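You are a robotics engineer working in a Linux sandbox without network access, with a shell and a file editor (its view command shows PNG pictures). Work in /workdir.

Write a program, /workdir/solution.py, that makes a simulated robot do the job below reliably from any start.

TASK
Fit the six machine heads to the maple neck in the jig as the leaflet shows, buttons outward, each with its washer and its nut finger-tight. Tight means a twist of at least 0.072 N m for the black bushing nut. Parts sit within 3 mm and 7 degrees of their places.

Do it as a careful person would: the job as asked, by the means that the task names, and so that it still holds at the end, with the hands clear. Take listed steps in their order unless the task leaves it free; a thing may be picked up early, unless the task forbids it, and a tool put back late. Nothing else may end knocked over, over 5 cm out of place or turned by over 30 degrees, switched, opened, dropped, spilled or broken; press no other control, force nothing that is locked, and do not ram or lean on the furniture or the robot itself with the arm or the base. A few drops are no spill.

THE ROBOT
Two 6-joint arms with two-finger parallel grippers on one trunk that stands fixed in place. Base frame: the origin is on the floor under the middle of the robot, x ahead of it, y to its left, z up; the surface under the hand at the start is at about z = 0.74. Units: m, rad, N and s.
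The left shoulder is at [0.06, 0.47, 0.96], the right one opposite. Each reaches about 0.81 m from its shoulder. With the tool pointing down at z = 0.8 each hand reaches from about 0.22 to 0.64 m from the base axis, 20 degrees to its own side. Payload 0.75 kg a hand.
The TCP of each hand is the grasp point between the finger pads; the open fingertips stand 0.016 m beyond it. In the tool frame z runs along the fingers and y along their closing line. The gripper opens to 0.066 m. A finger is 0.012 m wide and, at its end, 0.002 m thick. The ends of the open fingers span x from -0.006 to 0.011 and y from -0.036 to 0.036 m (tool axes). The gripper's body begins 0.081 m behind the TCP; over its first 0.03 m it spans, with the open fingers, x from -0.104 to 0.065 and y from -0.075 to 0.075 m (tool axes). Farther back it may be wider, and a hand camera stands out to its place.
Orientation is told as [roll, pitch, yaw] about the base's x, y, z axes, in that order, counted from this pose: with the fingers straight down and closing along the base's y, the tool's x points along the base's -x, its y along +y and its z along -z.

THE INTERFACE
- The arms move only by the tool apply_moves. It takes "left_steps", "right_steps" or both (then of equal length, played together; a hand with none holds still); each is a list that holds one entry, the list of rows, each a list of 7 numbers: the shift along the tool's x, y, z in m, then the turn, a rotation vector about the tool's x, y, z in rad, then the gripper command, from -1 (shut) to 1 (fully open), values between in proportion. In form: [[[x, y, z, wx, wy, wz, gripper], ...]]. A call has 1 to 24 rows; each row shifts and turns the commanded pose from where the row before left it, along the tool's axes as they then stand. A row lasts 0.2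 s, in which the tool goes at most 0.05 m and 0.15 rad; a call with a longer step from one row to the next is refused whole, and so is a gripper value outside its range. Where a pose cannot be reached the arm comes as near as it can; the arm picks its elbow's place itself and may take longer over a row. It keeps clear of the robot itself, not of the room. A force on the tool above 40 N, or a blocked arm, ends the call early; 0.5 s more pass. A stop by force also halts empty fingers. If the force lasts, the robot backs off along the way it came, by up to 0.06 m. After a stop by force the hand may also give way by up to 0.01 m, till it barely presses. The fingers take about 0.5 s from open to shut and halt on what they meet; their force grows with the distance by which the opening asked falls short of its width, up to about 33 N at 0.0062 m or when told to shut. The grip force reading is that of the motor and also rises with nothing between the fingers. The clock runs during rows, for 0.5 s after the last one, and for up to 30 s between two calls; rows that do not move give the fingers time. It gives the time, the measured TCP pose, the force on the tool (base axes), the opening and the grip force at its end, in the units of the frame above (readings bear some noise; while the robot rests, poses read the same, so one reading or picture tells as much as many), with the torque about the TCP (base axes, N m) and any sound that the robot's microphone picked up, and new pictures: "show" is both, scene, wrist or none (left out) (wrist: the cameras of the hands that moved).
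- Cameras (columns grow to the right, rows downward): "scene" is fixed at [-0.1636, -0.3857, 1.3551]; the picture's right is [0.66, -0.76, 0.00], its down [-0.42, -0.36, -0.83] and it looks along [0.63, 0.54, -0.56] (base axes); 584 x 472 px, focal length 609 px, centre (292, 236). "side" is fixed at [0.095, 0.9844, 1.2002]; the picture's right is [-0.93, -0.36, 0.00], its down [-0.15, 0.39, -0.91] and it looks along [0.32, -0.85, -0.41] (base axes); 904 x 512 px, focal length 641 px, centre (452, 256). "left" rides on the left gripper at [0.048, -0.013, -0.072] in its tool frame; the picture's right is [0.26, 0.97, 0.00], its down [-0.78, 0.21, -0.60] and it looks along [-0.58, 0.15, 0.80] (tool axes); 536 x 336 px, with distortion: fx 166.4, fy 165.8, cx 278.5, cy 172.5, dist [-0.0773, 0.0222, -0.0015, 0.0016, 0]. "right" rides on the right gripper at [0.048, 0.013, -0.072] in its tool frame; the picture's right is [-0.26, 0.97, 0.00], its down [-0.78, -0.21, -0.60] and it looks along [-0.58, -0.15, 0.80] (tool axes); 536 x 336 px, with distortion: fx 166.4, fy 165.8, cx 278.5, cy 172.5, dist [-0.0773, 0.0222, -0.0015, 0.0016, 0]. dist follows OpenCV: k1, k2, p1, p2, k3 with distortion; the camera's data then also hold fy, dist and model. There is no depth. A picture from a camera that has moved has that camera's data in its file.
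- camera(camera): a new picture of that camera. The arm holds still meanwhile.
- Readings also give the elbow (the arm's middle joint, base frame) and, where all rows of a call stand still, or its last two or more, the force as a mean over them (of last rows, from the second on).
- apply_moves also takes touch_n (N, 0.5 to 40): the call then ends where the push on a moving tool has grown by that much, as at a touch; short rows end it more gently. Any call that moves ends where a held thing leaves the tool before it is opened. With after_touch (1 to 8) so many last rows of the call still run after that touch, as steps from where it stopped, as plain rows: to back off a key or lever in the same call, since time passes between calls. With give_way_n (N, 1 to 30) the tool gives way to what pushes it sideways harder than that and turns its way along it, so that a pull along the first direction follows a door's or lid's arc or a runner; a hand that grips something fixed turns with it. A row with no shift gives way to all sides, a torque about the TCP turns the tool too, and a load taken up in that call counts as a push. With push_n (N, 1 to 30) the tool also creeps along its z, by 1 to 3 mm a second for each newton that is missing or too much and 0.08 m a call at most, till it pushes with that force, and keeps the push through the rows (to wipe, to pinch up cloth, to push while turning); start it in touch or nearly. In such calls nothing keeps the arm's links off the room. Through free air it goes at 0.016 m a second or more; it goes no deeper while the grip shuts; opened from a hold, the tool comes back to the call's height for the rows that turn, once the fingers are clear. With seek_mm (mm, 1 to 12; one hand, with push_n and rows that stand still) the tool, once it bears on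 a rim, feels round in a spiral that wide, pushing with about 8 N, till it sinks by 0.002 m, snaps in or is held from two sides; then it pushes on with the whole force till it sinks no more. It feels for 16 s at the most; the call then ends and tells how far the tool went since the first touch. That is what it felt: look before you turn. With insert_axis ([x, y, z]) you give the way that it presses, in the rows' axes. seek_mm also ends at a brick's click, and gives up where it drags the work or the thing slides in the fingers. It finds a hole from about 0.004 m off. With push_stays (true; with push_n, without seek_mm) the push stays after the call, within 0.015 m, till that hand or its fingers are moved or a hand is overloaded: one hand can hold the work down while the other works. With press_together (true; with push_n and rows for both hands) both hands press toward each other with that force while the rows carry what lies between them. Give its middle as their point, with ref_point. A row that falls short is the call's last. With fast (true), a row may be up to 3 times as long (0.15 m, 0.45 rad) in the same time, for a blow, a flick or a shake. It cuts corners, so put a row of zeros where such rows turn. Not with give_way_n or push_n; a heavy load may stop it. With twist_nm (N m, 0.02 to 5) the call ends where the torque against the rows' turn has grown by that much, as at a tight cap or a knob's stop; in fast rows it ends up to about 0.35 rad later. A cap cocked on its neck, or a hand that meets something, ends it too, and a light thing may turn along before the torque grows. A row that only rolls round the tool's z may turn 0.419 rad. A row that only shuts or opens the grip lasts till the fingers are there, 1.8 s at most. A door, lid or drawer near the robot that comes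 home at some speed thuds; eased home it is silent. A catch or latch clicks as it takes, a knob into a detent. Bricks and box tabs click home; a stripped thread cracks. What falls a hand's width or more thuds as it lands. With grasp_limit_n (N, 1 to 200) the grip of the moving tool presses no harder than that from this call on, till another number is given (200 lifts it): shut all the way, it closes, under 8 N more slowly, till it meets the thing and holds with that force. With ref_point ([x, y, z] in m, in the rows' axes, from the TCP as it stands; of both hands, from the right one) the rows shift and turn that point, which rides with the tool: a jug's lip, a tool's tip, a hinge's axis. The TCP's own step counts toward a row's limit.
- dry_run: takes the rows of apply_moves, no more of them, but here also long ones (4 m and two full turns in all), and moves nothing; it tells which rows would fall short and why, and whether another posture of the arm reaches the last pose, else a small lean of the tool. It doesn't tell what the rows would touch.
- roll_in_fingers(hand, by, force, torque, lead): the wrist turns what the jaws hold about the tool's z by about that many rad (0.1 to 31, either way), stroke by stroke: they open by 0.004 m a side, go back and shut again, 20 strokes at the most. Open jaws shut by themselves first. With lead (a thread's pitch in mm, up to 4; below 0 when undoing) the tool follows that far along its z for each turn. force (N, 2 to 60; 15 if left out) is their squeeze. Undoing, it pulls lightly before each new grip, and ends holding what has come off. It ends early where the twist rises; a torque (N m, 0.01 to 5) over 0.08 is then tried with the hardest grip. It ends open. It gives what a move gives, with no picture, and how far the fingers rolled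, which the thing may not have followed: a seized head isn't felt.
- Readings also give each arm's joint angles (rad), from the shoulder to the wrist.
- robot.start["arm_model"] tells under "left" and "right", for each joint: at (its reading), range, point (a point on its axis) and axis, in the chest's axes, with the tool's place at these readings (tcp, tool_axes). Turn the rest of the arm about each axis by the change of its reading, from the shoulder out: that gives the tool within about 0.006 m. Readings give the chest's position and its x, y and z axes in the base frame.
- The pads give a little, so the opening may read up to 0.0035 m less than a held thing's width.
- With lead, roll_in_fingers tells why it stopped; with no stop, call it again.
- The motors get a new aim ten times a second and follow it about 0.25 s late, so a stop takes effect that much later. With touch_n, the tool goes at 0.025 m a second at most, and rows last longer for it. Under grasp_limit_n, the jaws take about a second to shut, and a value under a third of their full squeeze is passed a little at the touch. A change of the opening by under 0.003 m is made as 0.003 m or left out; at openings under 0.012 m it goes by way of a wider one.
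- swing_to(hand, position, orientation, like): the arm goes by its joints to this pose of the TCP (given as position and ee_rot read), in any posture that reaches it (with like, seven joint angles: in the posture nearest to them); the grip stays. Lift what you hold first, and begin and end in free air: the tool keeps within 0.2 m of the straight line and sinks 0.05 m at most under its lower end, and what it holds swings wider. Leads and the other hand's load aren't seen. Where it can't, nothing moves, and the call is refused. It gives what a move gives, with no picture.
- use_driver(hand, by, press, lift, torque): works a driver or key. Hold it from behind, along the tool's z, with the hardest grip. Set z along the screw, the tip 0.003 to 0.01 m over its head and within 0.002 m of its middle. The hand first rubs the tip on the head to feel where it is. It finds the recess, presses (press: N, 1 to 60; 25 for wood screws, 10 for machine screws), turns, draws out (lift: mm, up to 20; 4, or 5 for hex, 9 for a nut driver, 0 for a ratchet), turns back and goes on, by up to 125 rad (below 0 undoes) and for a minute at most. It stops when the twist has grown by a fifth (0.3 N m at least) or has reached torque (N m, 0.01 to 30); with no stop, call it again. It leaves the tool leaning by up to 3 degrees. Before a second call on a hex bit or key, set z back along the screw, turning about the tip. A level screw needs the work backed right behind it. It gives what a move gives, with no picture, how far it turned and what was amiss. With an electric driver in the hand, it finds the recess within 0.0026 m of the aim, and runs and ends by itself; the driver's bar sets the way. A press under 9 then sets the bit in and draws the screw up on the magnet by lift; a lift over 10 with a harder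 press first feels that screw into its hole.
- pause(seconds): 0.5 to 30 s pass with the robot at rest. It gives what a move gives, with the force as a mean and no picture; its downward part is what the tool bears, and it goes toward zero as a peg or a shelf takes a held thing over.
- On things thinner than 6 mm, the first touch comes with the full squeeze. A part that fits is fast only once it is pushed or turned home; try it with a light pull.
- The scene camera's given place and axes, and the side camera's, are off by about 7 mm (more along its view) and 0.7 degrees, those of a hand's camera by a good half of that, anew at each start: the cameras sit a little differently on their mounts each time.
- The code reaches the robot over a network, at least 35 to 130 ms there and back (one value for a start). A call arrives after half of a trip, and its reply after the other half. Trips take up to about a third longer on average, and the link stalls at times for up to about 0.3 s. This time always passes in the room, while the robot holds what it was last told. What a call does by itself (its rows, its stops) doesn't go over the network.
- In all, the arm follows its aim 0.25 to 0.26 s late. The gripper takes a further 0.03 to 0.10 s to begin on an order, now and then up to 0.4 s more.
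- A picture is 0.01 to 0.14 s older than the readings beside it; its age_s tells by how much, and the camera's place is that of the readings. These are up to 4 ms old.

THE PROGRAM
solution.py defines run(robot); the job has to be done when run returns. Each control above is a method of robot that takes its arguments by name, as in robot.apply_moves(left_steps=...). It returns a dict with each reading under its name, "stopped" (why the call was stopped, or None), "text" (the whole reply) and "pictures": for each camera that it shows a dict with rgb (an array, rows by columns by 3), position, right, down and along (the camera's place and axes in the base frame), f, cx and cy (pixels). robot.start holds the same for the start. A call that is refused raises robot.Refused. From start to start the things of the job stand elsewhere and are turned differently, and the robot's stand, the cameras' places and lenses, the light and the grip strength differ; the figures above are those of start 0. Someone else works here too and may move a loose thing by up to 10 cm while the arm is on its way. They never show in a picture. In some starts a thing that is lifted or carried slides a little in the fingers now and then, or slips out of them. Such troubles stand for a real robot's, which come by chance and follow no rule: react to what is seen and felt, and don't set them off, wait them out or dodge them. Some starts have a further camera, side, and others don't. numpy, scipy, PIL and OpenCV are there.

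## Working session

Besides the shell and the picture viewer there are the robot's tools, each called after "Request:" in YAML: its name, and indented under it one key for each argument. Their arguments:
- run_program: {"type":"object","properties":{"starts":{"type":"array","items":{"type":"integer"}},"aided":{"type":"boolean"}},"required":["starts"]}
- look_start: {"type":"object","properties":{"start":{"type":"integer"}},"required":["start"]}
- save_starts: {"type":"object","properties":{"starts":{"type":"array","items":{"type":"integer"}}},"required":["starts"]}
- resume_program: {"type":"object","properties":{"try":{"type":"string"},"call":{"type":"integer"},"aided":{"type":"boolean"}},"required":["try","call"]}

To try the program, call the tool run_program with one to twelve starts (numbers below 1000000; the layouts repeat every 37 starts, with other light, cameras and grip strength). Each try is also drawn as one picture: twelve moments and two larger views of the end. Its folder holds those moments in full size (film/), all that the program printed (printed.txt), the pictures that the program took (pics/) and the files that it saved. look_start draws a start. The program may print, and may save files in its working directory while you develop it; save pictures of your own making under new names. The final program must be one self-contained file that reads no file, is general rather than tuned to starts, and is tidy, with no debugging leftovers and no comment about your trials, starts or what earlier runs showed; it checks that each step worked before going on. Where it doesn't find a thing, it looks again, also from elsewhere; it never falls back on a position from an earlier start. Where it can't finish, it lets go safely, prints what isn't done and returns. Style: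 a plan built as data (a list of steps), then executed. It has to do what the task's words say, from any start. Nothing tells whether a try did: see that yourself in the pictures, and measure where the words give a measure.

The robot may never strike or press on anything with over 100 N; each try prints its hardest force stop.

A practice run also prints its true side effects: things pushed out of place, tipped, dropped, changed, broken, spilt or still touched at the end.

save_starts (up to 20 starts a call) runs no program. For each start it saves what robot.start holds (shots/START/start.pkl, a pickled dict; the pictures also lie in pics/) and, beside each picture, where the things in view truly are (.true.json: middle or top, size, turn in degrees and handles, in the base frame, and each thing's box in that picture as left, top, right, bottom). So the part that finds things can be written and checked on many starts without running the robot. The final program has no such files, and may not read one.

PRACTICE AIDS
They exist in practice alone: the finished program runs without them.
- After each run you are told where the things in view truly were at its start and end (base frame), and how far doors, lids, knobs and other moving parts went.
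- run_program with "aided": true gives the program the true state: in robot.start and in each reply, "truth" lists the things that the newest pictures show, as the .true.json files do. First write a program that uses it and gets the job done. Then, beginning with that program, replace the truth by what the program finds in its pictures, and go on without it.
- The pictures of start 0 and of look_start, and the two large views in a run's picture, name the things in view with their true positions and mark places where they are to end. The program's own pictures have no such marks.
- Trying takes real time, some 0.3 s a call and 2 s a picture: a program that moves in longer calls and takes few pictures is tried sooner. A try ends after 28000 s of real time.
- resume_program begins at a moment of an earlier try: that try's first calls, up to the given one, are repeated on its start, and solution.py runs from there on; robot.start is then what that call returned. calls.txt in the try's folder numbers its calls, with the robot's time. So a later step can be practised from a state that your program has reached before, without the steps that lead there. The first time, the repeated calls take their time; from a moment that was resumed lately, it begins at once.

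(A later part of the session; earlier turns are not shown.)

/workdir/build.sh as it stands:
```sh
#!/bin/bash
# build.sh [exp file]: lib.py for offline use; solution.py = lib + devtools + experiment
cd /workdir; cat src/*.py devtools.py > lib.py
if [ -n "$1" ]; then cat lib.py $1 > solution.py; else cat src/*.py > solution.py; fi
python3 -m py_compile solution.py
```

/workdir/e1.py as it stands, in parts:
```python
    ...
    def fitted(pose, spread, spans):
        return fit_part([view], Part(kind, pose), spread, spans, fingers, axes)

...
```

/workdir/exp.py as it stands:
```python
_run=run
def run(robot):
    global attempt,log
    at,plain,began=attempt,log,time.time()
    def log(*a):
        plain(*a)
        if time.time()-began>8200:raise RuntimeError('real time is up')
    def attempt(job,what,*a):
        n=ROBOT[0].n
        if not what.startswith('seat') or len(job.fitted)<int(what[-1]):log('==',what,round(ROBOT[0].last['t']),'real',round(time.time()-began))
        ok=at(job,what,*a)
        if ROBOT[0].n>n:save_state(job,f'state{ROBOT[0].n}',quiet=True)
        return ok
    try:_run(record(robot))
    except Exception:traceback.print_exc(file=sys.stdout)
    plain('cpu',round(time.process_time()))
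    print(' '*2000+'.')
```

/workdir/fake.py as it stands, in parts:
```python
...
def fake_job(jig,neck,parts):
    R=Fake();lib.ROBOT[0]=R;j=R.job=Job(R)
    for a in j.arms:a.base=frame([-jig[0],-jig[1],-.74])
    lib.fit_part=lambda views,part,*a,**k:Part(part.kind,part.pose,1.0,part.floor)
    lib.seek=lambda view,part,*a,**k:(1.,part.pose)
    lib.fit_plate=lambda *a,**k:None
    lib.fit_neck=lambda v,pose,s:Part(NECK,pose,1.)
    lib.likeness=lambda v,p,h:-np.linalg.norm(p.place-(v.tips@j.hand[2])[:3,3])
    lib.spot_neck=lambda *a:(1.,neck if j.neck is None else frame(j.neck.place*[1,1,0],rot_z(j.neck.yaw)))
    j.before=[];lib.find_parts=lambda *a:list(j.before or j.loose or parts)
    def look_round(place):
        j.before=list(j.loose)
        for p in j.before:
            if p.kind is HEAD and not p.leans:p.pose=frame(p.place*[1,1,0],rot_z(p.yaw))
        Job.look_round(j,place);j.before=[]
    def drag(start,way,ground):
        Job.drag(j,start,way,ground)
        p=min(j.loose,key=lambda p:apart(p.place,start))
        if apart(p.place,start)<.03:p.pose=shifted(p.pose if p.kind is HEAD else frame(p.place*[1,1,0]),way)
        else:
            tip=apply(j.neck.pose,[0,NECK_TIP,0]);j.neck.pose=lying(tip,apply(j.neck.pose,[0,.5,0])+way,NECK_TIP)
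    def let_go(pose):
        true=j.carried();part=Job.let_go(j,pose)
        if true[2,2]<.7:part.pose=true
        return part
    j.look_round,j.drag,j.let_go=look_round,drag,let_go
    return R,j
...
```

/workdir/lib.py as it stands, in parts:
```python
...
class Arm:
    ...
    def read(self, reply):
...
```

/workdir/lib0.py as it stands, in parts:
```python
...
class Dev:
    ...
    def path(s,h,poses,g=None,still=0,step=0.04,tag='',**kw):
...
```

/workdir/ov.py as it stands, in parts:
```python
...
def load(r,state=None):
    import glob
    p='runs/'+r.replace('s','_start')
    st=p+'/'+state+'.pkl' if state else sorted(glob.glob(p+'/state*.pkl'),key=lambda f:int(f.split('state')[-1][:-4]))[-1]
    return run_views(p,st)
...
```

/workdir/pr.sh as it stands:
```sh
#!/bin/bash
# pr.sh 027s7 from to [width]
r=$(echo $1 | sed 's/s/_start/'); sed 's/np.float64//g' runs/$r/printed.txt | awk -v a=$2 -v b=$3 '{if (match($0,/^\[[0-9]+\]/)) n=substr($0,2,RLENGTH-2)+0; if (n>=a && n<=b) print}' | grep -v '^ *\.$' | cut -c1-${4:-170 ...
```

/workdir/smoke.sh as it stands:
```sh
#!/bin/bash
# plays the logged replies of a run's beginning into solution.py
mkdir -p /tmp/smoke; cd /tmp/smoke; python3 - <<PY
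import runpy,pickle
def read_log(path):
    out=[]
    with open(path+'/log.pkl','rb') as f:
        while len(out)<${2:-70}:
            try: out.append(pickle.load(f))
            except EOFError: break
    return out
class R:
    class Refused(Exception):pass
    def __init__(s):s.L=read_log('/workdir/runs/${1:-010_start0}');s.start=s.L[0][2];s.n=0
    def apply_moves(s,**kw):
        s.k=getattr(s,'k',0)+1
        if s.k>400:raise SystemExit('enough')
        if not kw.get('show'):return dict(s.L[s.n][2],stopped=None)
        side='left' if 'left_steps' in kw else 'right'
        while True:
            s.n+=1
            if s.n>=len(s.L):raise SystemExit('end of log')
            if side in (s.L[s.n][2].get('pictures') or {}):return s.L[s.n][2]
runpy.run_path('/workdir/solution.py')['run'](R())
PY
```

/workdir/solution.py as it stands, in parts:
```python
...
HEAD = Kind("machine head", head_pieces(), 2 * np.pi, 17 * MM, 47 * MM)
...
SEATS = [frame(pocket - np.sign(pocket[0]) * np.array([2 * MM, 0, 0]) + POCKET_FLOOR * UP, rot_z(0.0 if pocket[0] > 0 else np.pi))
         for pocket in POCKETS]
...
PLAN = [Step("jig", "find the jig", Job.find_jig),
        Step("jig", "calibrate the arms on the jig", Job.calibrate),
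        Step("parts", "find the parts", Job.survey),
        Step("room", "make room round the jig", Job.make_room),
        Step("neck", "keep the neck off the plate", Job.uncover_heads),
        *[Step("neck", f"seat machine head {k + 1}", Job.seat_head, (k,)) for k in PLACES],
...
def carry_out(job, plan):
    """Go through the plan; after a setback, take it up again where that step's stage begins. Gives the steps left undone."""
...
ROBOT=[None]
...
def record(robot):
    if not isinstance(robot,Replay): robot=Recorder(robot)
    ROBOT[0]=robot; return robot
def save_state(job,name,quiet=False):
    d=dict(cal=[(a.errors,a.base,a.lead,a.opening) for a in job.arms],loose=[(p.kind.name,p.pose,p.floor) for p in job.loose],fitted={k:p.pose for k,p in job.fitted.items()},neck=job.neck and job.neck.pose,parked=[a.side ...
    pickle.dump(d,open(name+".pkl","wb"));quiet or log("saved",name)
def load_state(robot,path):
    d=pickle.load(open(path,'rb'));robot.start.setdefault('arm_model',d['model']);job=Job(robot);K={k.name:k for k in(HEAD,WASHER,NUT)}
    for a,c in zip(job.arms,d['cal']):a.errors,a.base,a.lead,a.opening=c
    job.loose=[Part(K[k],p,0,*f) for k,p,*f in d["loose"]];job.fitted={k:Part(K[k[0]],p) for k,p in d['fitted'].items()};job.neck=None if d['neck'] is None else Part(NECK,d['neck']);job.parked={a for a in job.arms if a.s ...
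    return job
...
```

```bash
cd /workdir && cat src/h_neck.py src/i_posts.py
```

```text
    # The neck is too heavy for an outstretched arm, so one end of it always stays propped.

    def find_neck(self, views):
        """Tells whether the views show the neck: on the bench, with its heel on the rest, or on the machine heads."""
        def guesses():
            for height in (0.0, POST_TOP, 0.02, 0.04) if self.neck else (0.0,):
                score, pose = spot_neck(views, np.arange(-0.12, 0.33, 2 * MM), np.arange(-0.4, 0.4, 2 * MM), height)
                tip, prop = apply(pose, [[0, NECK_TIP, 0], [0, (REST_FRONT - pose[1, 3]) / pose[1, 1], 0]])
                if score > 0.5:
                    yield lying(tip, prop * [1, 1, 0] + REST_TOP * (abs(prop[0]) < 0.045) * UP, NECK_TIP)
                if not height and len(self.fitted) >= len(POSTS):
                    yield NECK_HOME

        for guess in guesses():
            neck = fit_neck(views, guess, np.r_[5 * MM, 5 * MM, (2 if guess[2, 3] < 0.01 else 6) * MM, 0.005, 0.02, 0.05])
            log('neck', mm(guess[:3, 3]), mm(untwist(neck.pose)), round(neck.quality, 2))
            if neck.quality > 0.65:
                self.neck = neck
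                return True
        return False

    def neck_is_down(self):
        return self.neck is not None and np.linalg.norm(self.neck.place - NECK_HOME[:3, 3]) < 4 * MM

    def look_for_neck(self):
        places = [apply(self.neck.pose, [-0.02, 0.03, 0])] * bool(self.neck) + [np.array([0.1, y, 0]) for y in (0.05, -0.08, 0.18)]
        if not any(self.find_neck([self.look_at(place, 0.22, arm=self.arms[0] if place[1] > 0 else None)]) for place in places):
            raise Setback("the neck is not in sight")

    def grasp_neck(self, arm, hold):
        view = self.snap(arm, shifted(self.neck.pose @ hold, 0.045 * UP), FULL_OPENING)
        seen = fit_part([view], self.neck, np.r_[5 * MM, 5 * MM, 2 * MM, 0.002, 0.002, 0.01], (8, 6, 4, 3, 2), axes=self.neck.pose[:3, :3], trace=neck_outlines)
        log('hover', mm(untwist(inverse(self.neck.pose @ frame(hold[:3, 3])) @ seen.pose @ frame(hold[:3, 3]))), round(seen.quality, 2))
        if seen.quality < 0.5:
            raise Setback("the neck is not where it was")
        self.neck.pose = shifted(self.neck.pose, (seen.pose @ hold - self.neck.pose @ hold)[:3, 3] * [1, 1, 0.5])
        goal = self.neck.pose @ hold
        arm.move(shifted(goal, 25 * MM * UP), stride=0.005)
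        arm.settle(shifted(goal, 25 * MM * UP), across=1.5 * MM, height=5 * MM, turn=2 * DEG, tries=4)
        arm.move(shifted(goal, 8 * MM * UP), stride=0.004)
        arm.move(goal, stride=0.002, free=False)
        astride = arm.pose[2, 3] < goal[2, 3] + 6 * MM
        width = arm.grip(0.0, force=200) if astride else 0.0
        log('gripped', mm(width), mm(arm.pose[:3, 3] - goal[:3, 3]))
        if not 0.036 < width < 0.06:
            self.release_neck(arm)
            raise Setback("the fingers missed the neck")

    def carry_neck(self, arm, hold, pose, prop, stride=0.008, free=True):
        self.trail.append((arm.pose, arm.load))
        arm.load = borne(hold[1, 3], prop)
        arm.move(pose @ hold, stride=stride, free=free)
        log('  carried', mm(arm.pose[:3, 3] - (pose @ hold)[:3, 3]), mm(rotvec(arm.pose[:3, :3] @ (pose @ hold)[:3, :3].T)), np.round(arm.efforts(), 1), round(np.linalg.norm(arm.reply['left_ft_force'])), mm(arm.width))
        if np.linalg.norm((arm.pose - pose @ hold)[:3, 3]) > 0.014 or arm.width < 0.036:
            raise Setback("the neck did not follow")

    def take_neck_back(self):
        """Go back the way that the neck has come, unless the posts are in its holes, and let it go."""
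        arm, self.doubts, self.neck.quality = self.arms[0], 1, 0.0
        threaded = apart(self.neck.place, NECK_HOME[:3, 3]) < 6 * MM and self.neck.place[2] < POST_TOP - 6 * MM
        for pose, load in self.trail[::-1]:
            if arm.width > 0.036 and not threaded:
                with contextlib.suppress(Setback):
                    arm.move(pose, stride=0.008)
                arm.load = load
        self.release_neck(arm)

    def release_neck(self, arm):
        arm.load, self.trail = 0.0, []
        arm.move(arm.pose)
        arm.grip(FULL_OPENING)
        self.rise(arm, 0.1)

    def move_neck(self, course_of, spots, pitches):
        arm = self.arms[0]
        hold = best_hold(arm, self.ground(self.neck), spots, pitches, course_of(self.neck.pose))
        self.grasp_neck(arm, hold)
        for pose, prop, _ in course_of(self.neck.pose)[1:]:
            self.carry_neck(arm, hold, pose, prop)
        self.neck.pose = pose
        self.release_neck(arm)

    def uncover_heads(self):
        """Where the neck has come to lie on the machine heads without going down over them, lay it beside the plate."""
        if self.neck and not self.neck.quality:
            self.look_for_neck()
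        if self.neck_is_down():
            self.doubts = 0
        elif self.neck and self.neck.place[0] < 0.08 and self.neck.place[2] > 0.012:
            self.move_neck(aside_course, *HEADSTOCK_HOLDS)
            self.doubts = 1

    def heel_rests(self):
        self.look_for_neck()
        return abs(apply(self.neck.pose, [0, REST_BACK - self.neck.place[1], 0])[0]) < 0.025

    def draw_heel_in(self):
        """Where the heel lies too far out to be gripped, hook its far edge and draw it nearer."""
        for _ in range(3):
            heel = apply(self.neck.pose, [0, 0.5, 0]) * [1, 1, 0]
            if heel[0] - self.arms[0].root[0] > 0.655:
                self.drag(heel + [0.04, 0, 0.016], np.array([HEEL_LANE - 0.008 - heel[0], 0, 0]), self.ground(self.neck))
                self.look_for_neck()

    def rest_heel(self):
        if not self.neck_is_down() and not self.heel_rests():
            self.draw_heel_in()
            self.move_neck(heel_course, (0.44, 0.48, 0.52), np.arange(0, 41, 8))
            if not self.heel_rests():
                raise Setback("the heel is not on the rest")

    def watch_headstock(self, hold, first):
        """Find the carried neck with the other hand's camera; gives the `hold` on it, rolled but little from the `first`."""
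        arm, eye = self.arms
        view, guess = eye.look(), arm.pose @ inverse(hold)
        spread = np.r_[8 * MM, 8 * MM, 8 * MM, 0.01, 0.03, 0.03]
        best = Part(NECK, guess)
        for x, y in itertools.product((0, -4 * MM, 4 * MM, -9 * MM, 9 * MM), repeat=2):
            seen = fit_part([view], Part(NECK, shifted(guess, [x, y, 0])), spread, (5, 4, 3, 2, 1.5), trace=functools.partial(neck_outlines, reach=0.15))
            best = max(best, seen, key=lambda part: part.quality)
            if best.quality > 0.75:
                break
        log('  seen', mm(untwist(best.pose)), 'expected', mm(best.place - guess[:3, 3]), round(best.quality, 2), tru(eye, 'neck', best.place))
        if best.quality < 0.45:
            raise Setback("the headstock is not in sight")
        self.neck, hold = best, inverse(best.pose) @ arm.pose
        roll = rotvec(hold[:3, :3] @ first[:3, :3].T)[1]
        return frame(axes=rot_y(np.clip(roll, -2 * DEG, 2 * DEG) - roll)) @ hold

    def lower_neck(self):
        """Lift the headstock over the posts and thread it down, while the other hand's camera watches."""
        arm, eye = self.arms
        if self.neck_is_down():
            return
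        self.grasp_neck(arm, best_hold(arm, self.ground(self.neck), *HEADSTOCK_HOLDS, headstock_course(self.neck.pose)))
        self.trail.append((arm.pose, 0.0))
        hold = first = inverse(self.neck.pose) @ arm.pose
        self.travel(eye, self.vantage(eye, np.array([0.01, 0.0, 0.075]), 0.18, -0.5, aside=0.15), 4 * MM, height=0.15, yields=False)
        for pose, prop, _ in headstock_course(self.neck.pose)[1:]:
            self.carry_neck(arm, hold, pose, prop)
            if abs(pose[0, 3]) < 0.01:
                hold = self.watch_headstock(hold, first)
        for height in (0.07, 0.066, 0.066, 0.056, 0.05, 0.04, 0.03, 0.021):
            pose = lying([0, 0, height], [apply(self.neck.pose, [0, REST_BACK, 0])[0], REST_BACK, REST_TOP])
            self.carry_neck(arm, hold, pose, REST_BACK, stride=0.003, free=height > POST_TOP)
            if height > POST_TOP:
                arm.settle(pose @ hold, across=0.6 * MM, height=2 * MM, turn=0.5 * DEG, tries=4)
            for radius in (1.5 * MM, 2.5 * MM, None):
                hold = self.watch_headstock(hold, first)
                if height > POST_TOP or self.neck.place[2] < max(height, REST_TOP) + 4.5 * MM:
                    break
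                if radius is None:
                    raise Setback("the posts do not enter the holes")
                log('  shake', height)
                arm.move(*[shifted(pose @ hold, radius * along(t) - 2 * MM * UP) for t in np.linspace(0, 4 * np.pi, 20)], pose @ hold, free=False)
        self.neck = Part(NECK, NECK_HOME, 1.0)
        self.release_neck(arm)

    def align_neck(self):
        """See that the neck lies down on the heads, and nudge its heel to the middle of the rest."""
        arm = self.arms[0]
        for _ in range(4):
            views = [self.look_at([0, y, WASHER_SEAT], 0.19) for y in (0.0, 0.22, 0.45)]
            neck = fit_neck(views, NECK_HOME, np.r_[4 * MM, 4 * MM, 3 * MM, 0.005, 0.01, 0.03])
            middle = apply(neck.pose, [0, 0.24, 0])
            log('aligned?', mm(untwist(neck.pose)), mm(middle), round(neck.quality, 2), tru(views[-1].arm, 'neck', middle))
            self.neck, straight = neck, lying(neck.place, [0, REST_BACK, REST_TOP])
            if neck.quality < 0.6 or not self.neck_is_down():
                neck.quality = 0.0
                raise Setback("the neck does not lie on the machine heads")
            if abs(middle[0]) < 1.5 * MM:
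                self.neck = Part(NECK, NECK_HOME, 1.0)
                return
            hold = best_hold(arm, self.ground(neck), (0.4, 0.44, 0.48), np.arange(0, 41, 8), [(neck.pose, 0.0, False), (straight, 0.0, False)])
            self.grasp_neck(arm, hold)
            goal = shifted(arm.pose, ((straight - neck.pose) @ hold)[:3, 3] * [1, 0, 0])
            arm.move(goal, stride=0.002)
            arm.settle(goal, across=1.0 * MM, height=3 * MM, turn=2 * DEG, tries=5)
            self.release_neck(arm)
        raise Setback("the heel does not stay in the middle of the rest")

    # Washers and nuts.

    def post_costs(self, kind, index, height):
        """For each arm, the cost of each tilt and heading of the hand with a part `height` up the post."""
        ground = self.ground(*[self.fitted.get((each.name, index)) for each in (HEAD, WASHER, NUT)])
        return {arm: grip_costs(arm, kind, POSTS[index] + height * UP, ground) for arm in self.arms}

    def slip_over(self, pose):
        """Pass the held ring over the post at `pose` and centre it there, clear above the threaded sleeve."""
        arm = self.hand[0]
        self.insist(self.bring(shifted(pose, (POST_TOP + 17 * MM) * UP)))
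        for _ in range(3):
            arm.swoop(self.holding_at(pose, POST_TOP - MM), 8 * MM, 3.5 * MM)
            log('  over', mm((self.carried() - pose)[:3, 3]), np.round(arm.efforts(), 1), tru(arm, self.hand[1].kind.name, self.carried()[:3, 3]))
            arm.settle(self.holding_at(pose, ROUND_POST), across=0.45 * MM, height=2 * MM, turn=1.0 * DEG, tries=6)
            log('  centred', mm((self.carried() - pose)[:3, 3]), np.round(arm.efforts(), 1), mm(arm.width), tru(arm, self.hand[1].kind.name, self.carried()[:3, 3]))
            self.check_grip()
            if self.carried()[2, 3] < POST_TOP - 2 * MM:
                return
            arm.move(self.holding_at(pose, POST_TOP + 16 * MM), stride=0.004)
            self.insist(arm.look())
        raise Setback("the post does not go through the hole")

    def seen_on_post(self, view, kind, index, height, doubt=0.3 * MM):
        """The part as the view shows it about `height` up the post."""
        shaft = [prism(ring(4.5), height / MM + kind.height / MM, 47.5) + POSTS[index], prism(ring(3.0), 47.5, 59) + POSTS[index]]
        spread = np.r_[0.7 * MM, 0.7 * MM, doubt, 0.02, 0.02, 0.3]
        tries = [fit_part([view], Part(kind, frame(POSTS[index] + height * UP, rot_z(yaw))), spread, (2, 1.5, 1), hidden_by=shaft * (kind is WASHER))
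                 for yaw in ((0.0, 0.35, 0.7) if kind is NUT else (0.0,))]
        part = max(tries, key=lambda part: part.quality)
        log('  on post', kind.name, mm(part.place - POSTS[index]), round(part.yaw / DEG), round(part.quality, 2), tru(view.arm, kind.name, part.place))
        return part

    def press_washer(self, index):
        """Work a washer that hangs on the sleeve's shoulder down with the half-shut fingers; gives the arm and how low they came."""
        turn = self.count("press", index)
        costs = {arm: costs + (turn > 1) * 0.8 * np.abs(wrap(HEADINGS - 2.0 * turn)) for arm, costs in self.post_costs(NUT, index, TURNING_HEIGHT).items()}
        arm = min(self.arms, key=lambda arm: costs[arm].min())
        i, j = np.unravel_index(costs[arm].argmin(), costs[arm].shape)
        pose = grip_pose(WASHER, POSTS[index] + NUT_SEAT * UP, HEADINGS[j], TILTS[i])
        self.travel(arm, shifted(pose, 0.026 * UP), 12.5 * MM, height=0.07)
        arm.swoop(shifted(pose, 7 * MM * UP), 9 * MM, 2 * MM)
        self.touch_down(arm, pose, arm.pose[2, 3] - pose[2, 3])
        for radius in (1.5 * MM, 2.5 * MM):
            if arm.pose[2, 3] > pose[2, 3] + 1.8 * MM:
                arm.stir(shifted(pose, (arm.pose - pose)[2, 3] * UP), POSTS[index] + THREAD_START * UP, spiral(radius, 2), PUSH)
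                self.touch_down(arm, pose, arm.pose[2, 3] - pose[2, 3])
        rise = (arm.pose - pose)[2, 3]
        log('  pressed', round(TILTS[i] / DEG), round(HEADINGS[j] / DEG), mm((arm.pose - pose)[:3, 3]), np.round(arm.efforts(), 1), tru(arm, 'washer', pose[:3, 3]))
        arm.move(shifted(pose, 0.012 * UP), stride=0.003, free=False)
        arm.opening = GRIPS[WASHER.name].opening
        self.rise(arm, 0.075)
        return arm, rise

    def fit_washer(self, index):
        def lies_flat(view, quality):
            return steel_round(view, POSTS[index]) and self.seen_on_post(view, WASHER, index, WASHER_SEAT + 0.5 * MM).quality > quality

        seat = frame(POSTS[index] + WASHER_SEAT * UP)
        if (WASHER.name, index) not in self.fitted:
            axes = self.fetch(WASHER, seat, self.post_costs(WASHER, index, ROUND_POST - 3 * MM))
            arm = self.hand[0]
            self.slip_over(frame(POSTS[index], axes))
            self.fitted[WASHER.name, index] = self.let_go(seat)
            self.rise(arm, 0.075)
            if lies_flat(arm.look(), 0.7):
                return
        arm, rise = self.press_washer(index)
        if lies_flat(arm.look(), 0.7 if rise > 2.2 * MM else 0.5):
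            return
        if rise > 2.2 * MM:
            raise Setback("the washer hangs on the sleeve")
        if not any(lies_flat(self.look_at(seat[:3, 3], 0.13, swing), 0.5) for swing in (-0.7, 0.7)):
            del self.fitted[WASHER.name, index]
            self.look_round(seat[:3, 3])
            raise Setback("the washer is not on its post")

    def start_nut(self, index):
        """Set a nut on the sleeve and give it its first turn, bearing down."""
        if (NUT.name, index) in self.fitted:
            return
        poses = self.post_costs(NUT, index, THREAD_START - 2 * MM)
        strokes = {arm: np.array([stroke_costs(costs, steps) + 6 / steps for steps in START_STEPS]) for arm, costs in poses.items()}
        axes = self.fetch(NUT, frame(POSTS[index] + NUT_SEAT * UP), {arm: costs.min(0) for arm, costs in strokes.items()})
        arm, first = self.hand[0], frame(POSTS[index], axes)
        hand = self.holding_at(first)
        stroke = START_STEPS[strokes[arm][:, tilt_index(hand), np.abs(wrap(HEADINGS - hand_heading(hand))).argmin()].argmin()] * NOTCH
        way = [first @ frame(axes=rot_z(-turn)) for turn in np.linspace(0, stroke, 2 + int(stroke / 0.08))]
        self.slip_over(first)
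        arm.grip(0.0, force=TIGHTENING_GRIP)
        where = lambda: (mm((self.carried() - first)[:3, 3]), np.round(arm.efforts(), 1), mm(arm.width), tru(arm, 'nut', self.carried()[:3, 3]))
        arm.swoop(self.holding_at(first, THREAD_START + MM), 6 * MM, 1.5 * MM)
        log('  down', *where())
        arm.stir(self.holding_at(first, THREAD_START), POSTS[index] + THREAD_START * UP, spiral(1.3 * MM, 2)[::-1], TOUCH)
        log('  stirred', *where())
        self.check_grip()
        turn = [self.holding_at(pose, THREAD_START) for pose in way]
        self.fitted[NUT.name, index], self.hand = Part(NUT, shifted(way[-1], (THREAD_START - stroke * LEAD) * UP)), None
        arm.move(*turn, free=False, force=PUSH)
        log('  turned', round(stroke / DEG), mm((arm.pose - turn[-1])[:3, 3]), np.round(arm.efforts(), 1), mm(arm.width), tru(arm, 'nut', turn[-1][:3, 3]))
        arm.grip(NUT_OPENING)

    def stroke_nut(self, nut, strokes, warily):
        """Go back, grip the nut and turn it; tells what the fingers felt. Near its seat it is turned notch by notch."""
        arm, start = strokes.arm, to_flats(strokes.heading, nut)
        start = max(0.0, start) if start < strokes.length - 2 * NOTCH else 0.0
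        arm.move(*strokes.sweep(nut, start), free=False)
        miss = mm((arm.pose - strokes.pose(nut, start))[:3, 3])
        arm.settle(strokes.pose(nut, start), across=1.5 * MM, height=1.8 * MM, turn=2 * DEG, tries=6)
        miss2 = mm((arm.pose - strokes.pose(nut, start))[:3, 3])
        widths = [arm.grip(0.0, force=TIGHTENING_GRIP)]
        if widths[0] < ACROSS_FLATS - 1.5 * MM:
            log('  nothing', miss2, mm(widths))
            arm.grip(NUT_OPENING)
            return "nothing"
        free_run = start + (nut.place[2] - NUT_SEAT - 0.55 * MM) / LEAD * (not warily)
        ends = np.linspace(start, strokes.length, 1 + round((strokes.length - start) / NOTCH))[1:]
        for end in ends[(ends > free_run) | (ends == ends[-1])]:
            arm.move(*strokes.sweep(nut, end), free=False, force=TOUCH if nut.place[2] > NUT_SEAT + 2.5 * MM else TOUCH / 2)
            widths.append(arm.width)
            if (ride := widths[-1] - min(widths)) > RIDE:
                break
        log(f'  {(THREAD_START - nut.place[2]) * 1000:.2f}', round(start / DEG), round(end / DEG), miss, miss2, mm((arm.pose - strokes.pose(nut, end))[:3, 3]), mm(widths)[:1], mm(widths)[1:][-4:], arm.reply[arm.side + '_torque'][2], tru(arm, 'nut', nut.place))
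        arm.grip(NUT_OPENING)
        askew, stopped = wrap(strokes.heading - start - nut.yaw, NUT.period), ride > RIDE and min(widths) < ACROSS_FLATS + 1.3 * MM
        if stopped or min(widths) < ACROSS_FLATS + 0.45 * MM:
            turned = end - start - askew - stopped * (widths[-1] - ACROSS_FLATS) / NUT.radius
        else:
            turned = end - start + 3 * NOTCH * (abs(askew) < NOTCH)
        nut.pose = nut.pose @ frame(-turned * LEAD * UP, rot_z(-turned))
        return "stop" if stopped else "flats" if widths[0] < ACROSS_FLATS + 0.45 * MM else "corners"

    def tighten_nut(self, index):
        """Turn the nut down until the fingers, twice running, ride up from its flats; that takes twice the twist that is asked for."""
        nut = self.fitted[NUT.name, index]
        clear, grazing = (self.post_costs(NUT, index, TURNING_HEIGHT + lift) for lift in (0.0, 2.5 * MM))
        poses = {arm: np.minimum(clear[arm], grazing[arm] + 3.0) for arm in self.arms}
        lowest, felt = min(nut.place[2], NUT_SEAT) - 2.5 * MM, []
        while nut.place[2] > lowest and felt[-2:] != ["stop"] * 2 and felt[-3:] != ["nothing"] * 3 and len(felt) < 120:
            if not felt or felt[-1] == "corners" and nut.place[2] < NEARLY_HOME:
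                strokes = best_strokes(poses, POSTS[index], nut)
                self.travel(strokes.arm, shifted(strokes.pose(nut, 0.0), 0.025 * UP), NUT_OPENING, height=0.068)
                strokes.arm.move(strokes.pose(nut, 0.0), stride=0.004)
            felt.append(self.stroke_nut(nut, strokes, warily="stop" in felt[-2:]))
        self.rise(strokes.arm, 0.075)
        view = strokes.arm.look()
        low, high = (self.seen_on_post(view, NUT, index, height, 0.7 * MM) for height in (NUT_SEAT + 0.4 * MM, THREAD_START))
        if high.quality > max(0.6, low.quality + 0.15):
            nut.pose = high.pose
            raise Setback("the nut has not gone down the thread")
        if felt[-1] == "nothing" and low.quality < 0.5:
            del self.fitted[NUT.name, index]
            self.look_round(POSTS[index])
        if felt[-2:] != ["stop"] * 2:
            raise Setback("the nut is not tight on its washer")
```

```bash
cd /workdir && python3 - <<'E'
s=open('fake.py').read()
if 'steel_round' not in s:
    s=s.replace("    lib.fit_plate=lambda *a,**k:None\n","    lib.fit_plate=lambda *a,**k:None;lib.steel_round=lambda *a:True\n")
    open('fake.py','w').write(s)
E
./build.sh exp.py && ./smoke.sh | tail -3; time python3 fake.py > /tmp/fake.txt 2>&1; grep -a -v '^\[' /tmp/fake.txt | tail -60
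```

```text
[57]   touch [6.5, -137.7, 109.8] [ 0.2 -0.5  0.7]
[60]   dragged [-3.5, -120.4, 109.8] [ 0.2 -0.5  0.7]
[63] looked round [72.5, -13.0, 0.5] [0, 0, 1] []
== find the parts 0 0 0 1
== make room round the jig 12 50 9 1
== keep the neck off the plate 24 73 11 4
== seat machine head 1 24 73 11 4
== seat machine head 2 161 338 43 7
== seat machine head 3 186 393 48 9
== seat machine head 4 208 443 53 9
== seat machine head 5 252 534 61 12
== seat machine head 6 275 583 66 12
== refine the calibration 300 640 71 13
== lay the heel on its rest 300 640 71 13
== lower the neck over the posts 320 685 74 13
== align the neck 351 730 85 13
== fit washer 1 358 752 88 13
== fit washer 2 399 819 96 19
== fit washer 3 423 852 102 20
== fit washer 4 447 885 108 21
== fit washer 5 465 911 112 22
== fit washer 6 483 937 116 22
== start nut 1 519 992 123 24
== tighten nut 1 546 1035 128 25
== start nut 2 665 1287 129 26
== tighten nut 2 690 1328 134 27
== start nut 3 796 1577 135 28
== tighten nut 3 820 1622 138 28
== start nut 4 1022 1946 139 29
== tighten nut 4 1046 1991 142 30
== start nut 5 1154 2240 143 31
== tighten nut 5 1177 2284 146 31
== start nut 6 1293 2540 147 32
start nut 6: no nut is found within reach
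== recover 1306 2564 149 35
== start nut 6 1306 2564 149 35
== tighten nut 6 1330 2601 154 36
UNDONE []
== end 1441 2861 155end of log

real	0m36.891s
user	0m36.493s
sys	0m0.138s
```

```bash
cd /workdir && head -c 1500 runs/031_start65/calls.txt; ls runs/031_start65 | head -50; ls runs/031_start65/pics | head -5; ./pr.sh 031s65 255 345 170 | cut -c1-200 | tail -70
```

```text
1 3.6 s apply_moves
2 5.3 s apply_moves
3 8.6 s apply_moves
4 12.4 s apply_moves
5 17.8 s apply_moves
6 18.7 s apply_moves
7 24.1 s apply_moves
8 25.3 s apply_moves
9 30.6 s apply_moves
10 32.0 s apply_moves
11 37.2 s apply_moves
12 39.8 s apply_moves
13 45.1 s apply_moves
14 50.3 s apply_moves
15 53.1 s apply_moves
16 58.4 s apply_moves
17 60.4 s apply_moves
18 65.8 s apply_moves
19 67.3 s apply_moves
20 72.1 s apply_moves
21 75.9 s apply_moves
22 80.1 s apply_moves
23 84.2 s apply_moves
24 87.2 s apply_moves
25 89.2 s apply_moves
26 94.6 s apply_moves
27 96.7 s apply_moves
28 104.1 s apply_moves
29 107.1 s apply_moves
30 110.3 s apply_moves
31 114.2 s apply_moves
32 118.0 s apply_moves
33 122.8 s apply_moves
34 126.4 s apply_moves
35 131.8 s apply_moves
36 136.5 s apply_moves
37 139.5 s apply_moves
38 143.9 s apply_moves
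39 172.7 s apply_moves
40 174.2 s apply_moves
41 175.4 s apply_moves
42 176.3 s apply_moves
43 177.3 s apply_moves
44 178.2 s apply_moves
45 180.0 s apply_moves
46 181.1 s apply_moves
47 186.3 s apply_moves
48 187.2 s apply_moves
49 190.6 s apply_moves
50 192.8 s apply_moves
51 193.6 s apply_moves
52 194.3 s apply_moves
53 195.9 s apply_moves
54 201.2 s apply_moves
55 202.2 s apply_moves
56 203.2 s apply_moves
57 204.7 s apply_moves
58 209.5 s apply_moves
59 210.4 s apply_moves
60 215.6 s apply_moves
61 221.0 s apply_moves
62 223.7 s apply_moves
63 226.6 s apply_moves
64 231.9 s apply_moves
65 235.9 s apply_moves
66 237.3 s apply_moves
67 238.3 s apply_movecalls.txt
film
film.png
log.pkl
pics
printed.txt
solution.py
state102.pkl
state108.pkl
state123.pkl
state139.pkl
state155.pkl
state169.pkl
state194.pkl
state2.pkl
state223.pkl
state238.pkl
state255.pkl
state27.pkl
state288.pkl
state318.pkl
state331.pkl
state348.pkl
state350.pkl
state354.pkl
state357.pkl
state359.pkl
state38.pkl
state411.pkl
state418.pkl
state422.pkl
state62.pkl
state71.pkl
state86.pkl
state97.pkl
views344.pkl
views38.pkl
000_left.json
000_left.png
000_right.json
000_right.png
000_scene.json
[255] looked round [-130.0, 210.0, -0.4] [0, 0, 0] [('head', [-133.3, 215.4, 0.9], (1.0), ''), ('nut', [-68.9, 238.0, -0.7], (1.0), ''), ('sher', [-81.7, 160.6, -0.8], (1
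[255] == keep the neck off the plate 644 real 625
[255] == seat machine head 4 644 real 625
[255] carry machine head 1.3 right 18 75 -166 [-133.3, 215.4, 0.9] [22.0, -42.0, 12.0]
[258]   hover [-0.2, -0.5, -0.1] 0.85 0.86 ([-144.0, 221.4, 23.6], 76.0, 0)
[263]   gripped 7.8 [4.0, 0.5, 15.3] [3.9, 0.5, 15.3]
[264]   in hand [-0.4, -0.1, -0.4] [1. 3. 1.] 0.99 7.8 [-132.6, 215.3, 15.7] ([-143.0, 221.4, 39.6], 77.0, 0)
[268]   at seat [21.7, -41.7, 12.0] 0.9 [-0.1, -0.1, 0.3] 7.8 ([38.4, -43.0, 64.6], -89.0, 3)
[279]     [0.7, 0.2, 8.2, -0.1, 0.3, -0.3] [ 0.1 -0.9  0.5] ([42.4, -39.0, 43.6], -89.0, 3)
[280]     [0.5, -0.4, 0.4, 0.0, -0.2, -0.2] [ 0.1 -3.6 -2.8] ([42.4, -40.0, 36.6], -89.0, 1)
[288]   shows machine head [-22.0, 42.0] 0.83 ([-33.4, 44.2, 35.6], 90.0, 0)
[288] == seat machine head 5 714 real 690
[288] carry machine head 3.4 left 30 221 109 [-190.1, 487.1, -1.4] [-22.0, 0.0, 12.0]
[291]   hover [-0.3, -1.4, 0.0] 0.85 0.87 ([-178.4, 503.5, 23.6], -19.0, 0)
[296]   gripped 7.8 [12.5, 2.5, 16.7] [12.5, 2.5, 16.3]
[297]   in hand [0.4, 0.1, 0.2] [1. 1. 2.] 0.79 7.8 [-194.1, 487.9, 12.4] ([-180.4, 506.5, 37.6], -21.0, 1)
[301]   at seat [-22.1, -0.1, 12.0] 0.63 [0.1, 0.2, -0.0] 7.8 ([-34.5, 5.2, 68.6], 91.0, 1)
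[309]     [0.4, 0.2, 6.8, 0.2, 0.0, -0.1] [-0.2 -0.4  0.3] ([-35.5, 3.2, 43.6], 90.0, 1)
[310]     [-1.3, 0.9, 0.3, 0.2, 0.2, -0.1] [ 0.1 -1.3  0.7] ([-34.5, 2.2, 37.6], 90.0, 1)
[318]   shows machine head [-22.0, 42.0] 0.84 ([-33.4, 44.2, 35.6], 90.0, 0)
[318] == seat machine head 6 776 real 739
[318] hook 10.2 right 105 24 [29.3, 44.9, 17.1] [27.7, -16.0, 0.0]
[323]    swoop 1 [2.2, 1.2, 8.4] [ 0.1 -0.8]
[326]   touch [2.0, -0.5, 10.7] [ 0.3  0.8 -1.4]
[327]   dragged [0.2, -1.2, -2.6] [ 0.4 -0.8  0.7]
[331] looked round [63.9, 24.9, 0.1] [1, 0, 0] []
seat machine head 6: no machine head is found within reach
[331] == recover 805 real 765
[331] == keep the neck off the plate 805 real 765
[331] == seat machine head 6 805 real 765
[344] survey [0, 0, 0] [('head', [-121.3, 146.5, 9.9], (0.78), 'leans')]
[344] carry machine head 5.9 right 48 68 0 [-121.3, 146.5, 9.9] [-121.3, 146.5, 9.9]
```

```bash
cd /workdir && ls runs/031_start39/*.pkl | tr '\n' ' '; echo; ./pr.sh 031s39 318 372 170 | cut -c1-190; grep -n "^ *[0-9]" /dev/null; cat exp028.py | head -30
```

```text
runs/031_start39/log.pkl runs/031_start39/state1001.pkl runs/031_start39/state1029.pkl runs/031_start39/state1167.pkl runs/031_start39/state1195.pkl runs/031_start39/state124.pkl runs/031_start39/state1328.pkl runs/031_start39/state1358.pkl runs/031_start39/state1497.pkl runs/031_start39/state1532.pkl runs/031_start39/state154.pkl runs/031_start39/state1662.pkl runs/031_start39/state1667.pkl runs/031_start39/state188.pkl runs/031_start39/state2.pkl runs/031_start39/state226.pkl runs/031_start39/state24.pkl runs/031_start39/state259.pkl runs/031_start39/state280.pkl runs/031_start39/state317.pkl runs/031_start39/state337.pkl runs/031_start39/state350.pkl runs/031_start39/state356.pkl runs/031_start39/state36.pkl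 runs/031_start39/state369.pkl runs/031_start39/state414.pkl runs/031_start39/state435.pkl runs/031_start39/state466.pkl runs/031_start39/state496.pkl runs/031_start39/state539.pkl runs/031_start39/state571.pkl runs/031_start39/state61.pkl runs/031_start39/state808.pkl runs/031_start39/state839.pkl runs/031_start39/state87.pkl runs/031_start39/views36.pkl 
[322] aligned? [0.7, -0.8, 24.8, -2.5, 0.6, 11.2] [-2.0, 239.2, 24.2] 0.99 ([1.3, 243.4, 38.3], -89.0, 0)
[322] hold 0.14 0.4 0 0
[323] hover [-0.3, -0.3, -0.5, 0.0, -0.0, 1.2] 0.96
[327] gripped 49.2 [-1.0, 0.5, -1.1]
[337] aligned? [0.8, -0.7, 24.8, -2.3, -2.1, 5.7] [-0.6, 239.3, 24.3] 0.99 ([2.2, 244.4, 38.3], -90.0, 0)
[337] == fit washer 1 764 real 654
[337] carry washer 0.4 right 6 52 -7 [-112.8, -101.0, -0.0] [22.0, -42.0, 38.0]
[340]   hover [-0.1, -0.0, -0.0] 0.98 1.0 ([-108.1, -96.1, 1.3], 95.0, 0)
[345]   touch [-0.4, -0.5, 0.4] [-0.1 -4.3 -2.1]
[345]   near [-0.2, -0.1, -0.0] 0.97
[346]   gripped 15.8 [1.7, 0.1, 0.8] [1.6, 0.3, 0.9]
fit washer 1: the right arm was stopped: stopped in row 12 (right hand): the held thing left the tool; the commanded pose is now the measured one
[350] == recover 790 real 675
[351] LOST washer [19.7, -40.3, 75.6] ([4.6, -31.5, 40.3], 68.0, 0)
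[356] looked round [19.7, -40.3, 75.6] [0, 0, 0] []
[356] == fit washer 1 806 real 693
[362]    swoop 1 [1.4, 1.5, 8.3] [-0.3 -0.4]
[365]   touch [-0.7, -1.3, -0.6] [-0.1 -4.3 -1.5]
[366]   touch [-0.6, -1.2, -0.6] [ 0.1 -4.9 -1.8]
[366]   pressed 6 45 [-0.6, -1.2, -0.6] [ 0.1 -4.9 -1.8] ([4.6, -31.5, 40.3], 68.0, 0)
[369]   on post washer [0.7, -0.5, 38.5] -2 0.52 ([4.6, -32.5, 40.3], 68.0, 0)
[369] == fit washer 2 835 real 720
[369] carry washer 1.2 left 18 300 15 [-104.0, -58.5, -0.2] [22.0, 0.0, 38.0]
_run=run
class Enough(Exception):pass
def run(robot):
    global attempt,log
    at,plain,began=attempt,log,time.time()
    mode=dict(partial=False)
    def log(*a):
        plain(*a)
        if time.time()-began>8400:raise RuntimeError('real time is up')
        if mode['partial'] and len(a)>8 and isinstance(a[0],str) and a[0].strip()[:1].isdigit() and float(a[0])>1.9:raise Enough()
    def attempt(job,what,*a):
        n=ROBOT[0].n
        if not what.startswith('seat') or len(job.fitted)<int(what[-1]):log('==',what,round(ROBOT[0].last['t']),'real',round(time.time()-began))
        pick=int(abs(robot.start['left_position'][0])*1e4)%3
        full=('12','23','13')[pick] if job.arms[0].base[0,3]<-.54 else ('15','26','34')[pick]
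        mode['partial']=what.startswith('tighten') and what[-1] not in full
        try:ok=at(job,what,*a)
        except Enough:
            mode['partial']=False;arm=job.arms['right_steps' in ROBOT[0].kw];arm.grip(NUT_OPENING);job.rise(arm,0.075);view=arm.look();ok=True
            for h in (THREAD_START-2.3*MM,THREAD_START):job.seen_on_post(view,NUT,int(what[-1])-1,h,0.7*MM)
        mode['partial']=False
        if ROBOT[0].n>n:save_state(job,f'state{ROBOT[0].n}',quiet=True)
        return ok
    try:_run(record(robot))
    except Exception:traceback.print_exc(file=sys.stdout)
    plain('cpu',round(time.process_time()))
    print(' '*2000+'.')
```

```bash
cd /workdir && cat > exp_r.py <<'E'
def run(robot):
    global attempt,log
    at,plain,began=attempt,log,time.time()
    def log(*a):
        plain(*a)
        if time.time()-began>900:raise RuntimeError('real time is up')
    def attempt(job,what,*a):
        n=ROBOT[0].n
        if not what.startswith('seat') or len(job.fitted)<int(what[-1]):log('==',what,round(ROBOT[0].last['t']),'real',round(time.time()-began))
        ok=at(job,what,*a)
        if ROBOT[0].n>n:save_state(job,f'state{ROBOT[0].n}',quiet=True)
        return ok
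    robot=record(robot)
    try:
        if robot.start['t']<790:
            job=load_state(robot,'/workdir/runs/031_start65/state318.pkl');job.loose=[p for p in job.loose if p.kind is not HEAD]
            for k,p in job.fitted.items():p.pose=SEATS[k[1]]
            job.neck.quality=1.0
            print(carry_out(job,PLAN[4:11]))
        else:
            job=load_state(robot,'/workdir/runs/031_start39/state356.pkl');job.neck.quality=1.0
            print(carry_out(job,[s for s in PLAN if s.what=='fit washer 1']))
    except Exception:traceback.print_exc(file=sys.stdout)
E
./build.sh exp_r.py; grep -n "^318 \|^356 " runs/031_start65/calls.txt runs/031_start39/calls.txt
mkdir -p /tmp/smoke; cd /tmp/smoke; timeout 250 python3 - <<'E' 2>&1 | tail -30 | cut -c1-200
import sys,pickle,runpy
sys.path.insert(0,'/workdir')
def read_log(path):
    out=[]
    with open(path+'/log.pkl','rb') as f:
        while len(out)<380:
            try: out.append(pickle.load(f))
            except EOFError: break
    return out
for run,n in (('031_start65',318),('031_start39',356)):
    class R:
        class Refused(Exception):pass
        def __init__(s):s.L=read_log('/workdir/runs/'+run);s.start=dict(s.L[n][2]);s.n=n
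        def apply_moves(s,**kw):
            s.k=getattr(s,'k',0)+1
            if s.k>14:raise SystemExit('enough')
            if not kw.get('show'):return dict(s.L[s.n][2],stopped=None)
            side='left' if 'left_steps' in kw else 'right'
            while True:
                s.n+=1
                if s.n>=len(s.L):raise SystemExit('end of log')
                if side in (s.L[s.n][2].get('pictures') or {}):return s.L[s.n][2]
    try:runpy.run_path('/workdir/solution.py')['run'](R())
    except SystemExit as e:print(e)
E
```

```text
runs/031_start65/calls.txt:318:318 776.3 s apply_moves
runs/031_start65/calls.txt:356:356 922.8 s apply_moves
runs/031_start39/calls.txt:318:318 718.9 s apply_moves
runs/031_start39/calls.txt:356:356 806.2 s apply_moves
[0] == keep the neck off the plate 776 real 0
[0] == seat machine head 6 776 real 0
[14] survey [0, 0, 0] [('head', [-121.5, 146.4, 9.9], np.float64(0.86), 'leans')]
[14] carry machine head 5.9 right 48 68 0 [-121.5, 146.4, 9.9] [-121.5, 146.4, 9.9]
enough
[0] == fit washer 1 806 real 0
enough
```

Request:
resume_program:
  try: "031_start65"
  call: 318
  aided: true

```text
start 65: the program ran to its end; ended at 1572 s after 141 calls; force stops 0; side effects: none; picture: runs/032_start65/film.png
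truly, at the start (base frame, m): maple guitar neck middle [0.6, 0.116, 0.753], turned -91.0 degrees; black machine head middle [0.366, 0.252, 0.763], turned -12.0 degrees; steel washer middle [0.354, 0.046, 0.741], turned 121.0 degrees; black machine head middle [0.341, 0.156, 0.763], turned 38.0 degrees; steel washer middle [0.332, -0.004, 0.741], turned 98.0 degrees; black machine head middle [0.332, 0.403, 0.763], turned 168.0 degrees; steel washer middle [0.377, -0.085, 0.741], turned 91.0 degrees; black machine head middle [0.275, 0.165, 0.763], turned 17.0 degrees; steel washer middle [0.343, -0.147, 0.741], turned 76.0 degrees; black machine head middle [0.294, 0.338, 0.763], turned 102.0 degrees; steel washer middle [0.383, -0.139, 0.741], turned 103.0 degrees; black machine head middle [0.278, 0.406, 0.763], turned -19.0 degrees; steel washer middle [0.402, -0.247, 0.741], turned 100.0 degrees; black bushing nut middle [0.353, 0.306, 0.743], turned -174.0 degrees; black bushing nut middle [0.471, -0.221, 0.743], turned -83.0 degrees; black bushing nut middle [0.375, 0.093, 0.743], turned 147.0 degrees
truly, at the end (base frame, m): maple guitar neck middle [0.6, 0.116, 0.753], turned -91.0 degrees; black machine head middle [0.178, -0.115, 0.069], turned -147.0 degrees; steel washer middle [0.38, 0.066, 0.741], turned 153.0 degrees; black machine head middle [0.424, -0.053, 0.775], turned 90.0 degrees; steel washer middle [0.332, -0.004, 0.741], turned 98.0 degrees; black machine head middle [0.5, -0.095, 0.775], turned -89.0 degrees; steel washer middle [0.377, -0.085, 0.741], turned 91.0 degrees; black machine head middle [0.499, -0.054, 0.775], turned -91.0 degrees; steel washer middle [0.343, -0.147, 0.741], turned 76.0 degrees; black machine head middle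 [0.5, -0.137, 0.775], turned -89.0 degrees; steel washer middle [0.383, -0.139, 0.741], turned 103.0 degrees; black machine head middle [0.424, -0.095, 0.775], turned 90.0 degrees; steel washer middle [0.402, -0.247, 0.741], turned 100.0 degrees; black bushing nut middle [0.353, 0.306, 0.743], turned -174.0 degrees; black bushing nut middle [0.471, -0.221, 0.743], turned -83.0 degrees; black bushing nut middle [0.375, 0.093, 0.743], turned 147.0 degrees
nd [-130.0, 15.0, 1.5] [1, 0, 0] [('sher', [-85.1, 10.6, -0.3], np.float64(1.0), '')]
[50] looked round [-130.0, 15.0, 1.5] [1, 0, 0] [('sher', [-85.4, 10.4, 0.6], np.float64(1.0), '')]
seat machine head 6: no machine head is found within reach
[50] == recover 1022 real 251
[50] == keep the neck off the plate 1022 real 251
[50] == seat machine head 6 1022 real 251
[62] survey [1, 0, 0] []
[75] survey [1, 0, 0] []
[90] survey [1, 0, 0] []
seat machine head 6: no machine head is found within reach
[90] == recover 1260 real 542
[90] == keep the neck off the plate 1260 real 542
[90] == seat machine head 6 1260 real 542
[102] survey [1, 0, 0] []
[115] survey [1, 0, 0] []
[129] survey [1, 0, 0] []
seat machine head 6: no machine head is found within reach
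[129] == recover 1495 real 854
[129] == keep the neck off the plate 1495 real 854
[129] == seat machine head 6 1495 real 854
[141] survey [1, 0, 0] []
Traceback (most recent call last):
  File "solution.py", line 2434, in run
    print(carry_out(job,PLAN[4:11]))
          ~~~~~~~~~^^^^^^^^^^^^^^^^
  File "solution.py", line 2313, in carry_out
    if attempt(job, step.what, step.action, *step.arguments):
       ~~~~~~~^^^^^^^^^^^^^^^^^^^^^^^^^^^^^^^^^^^^^^^^^^^^^^
  File "solution.py", line 2425, in attempt
    ok=at(job,what,*a)
  File "solution.py", line 2301, in attempt
    action(job, *arguments)
    ~~~~~~^^^^^^^^^^^^^^^^^
  File "solution.py", line 1934, in seat_head
    self.fetch(HEAD, seat, {arm: grip_costs(arm, HEAD, seat[:3, 3], ground) for arm in self.arms})
    ~~~~~~~~~~^^^^^^^^^^^^^^^^^^^^^^^^^^^^^^^^^^^^^^^^^^^^^^^^^^^^^^^^^^^^^^^^^^^^^^^^^^^^^^^^^^^^
  File "solution.py", line 1611, in fetch
    carry = self.plan_carry(kind, target, leaving)
  File "solution.py", line 1587, in plan_carry
    self.survey([kind])
    ~~~~~~~~~~~^^^^^^^^
  File "solution.py", line 1538, in survey
    log('survey', [self.lacking(kind) for kind in (HEAD, WASHER, NUT)], [(p.kind.name[-4:], mm(p.place), round(p.quality, 2), 'leans' * int(p.leans)) for p in self.loose if p.quality < 0.9 or p.leans or p.floor])
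    ~~~^^^^^^^^^^^^^^^^^^^^^^^^^^^^^^^^^^^^^^^^^^^^^^^^^^^^^^^^^^^^^^^^^^^^^^^^^^^^^^^^^^^^^^^^^^^^^^^^^^^^^^^^^^^^^^^^^^^^^^^^^^^^^^^^^^^^^^^^^^^^^^^^^^^^^^^^^^^^^^^^^^^^^^^^^^^^^^^^^^^^^^^^^^^^^^^^^^^^^^^^^^^^^
  File "solution.py", line 2421, in log
    if time.time()-began>900:raise RuntimeError('real time is up')
                             ^^^^^^^^^^^^^^^^^^^^^^^^^^^^^^^^^^^^^
RuntimeError: real time is up
```

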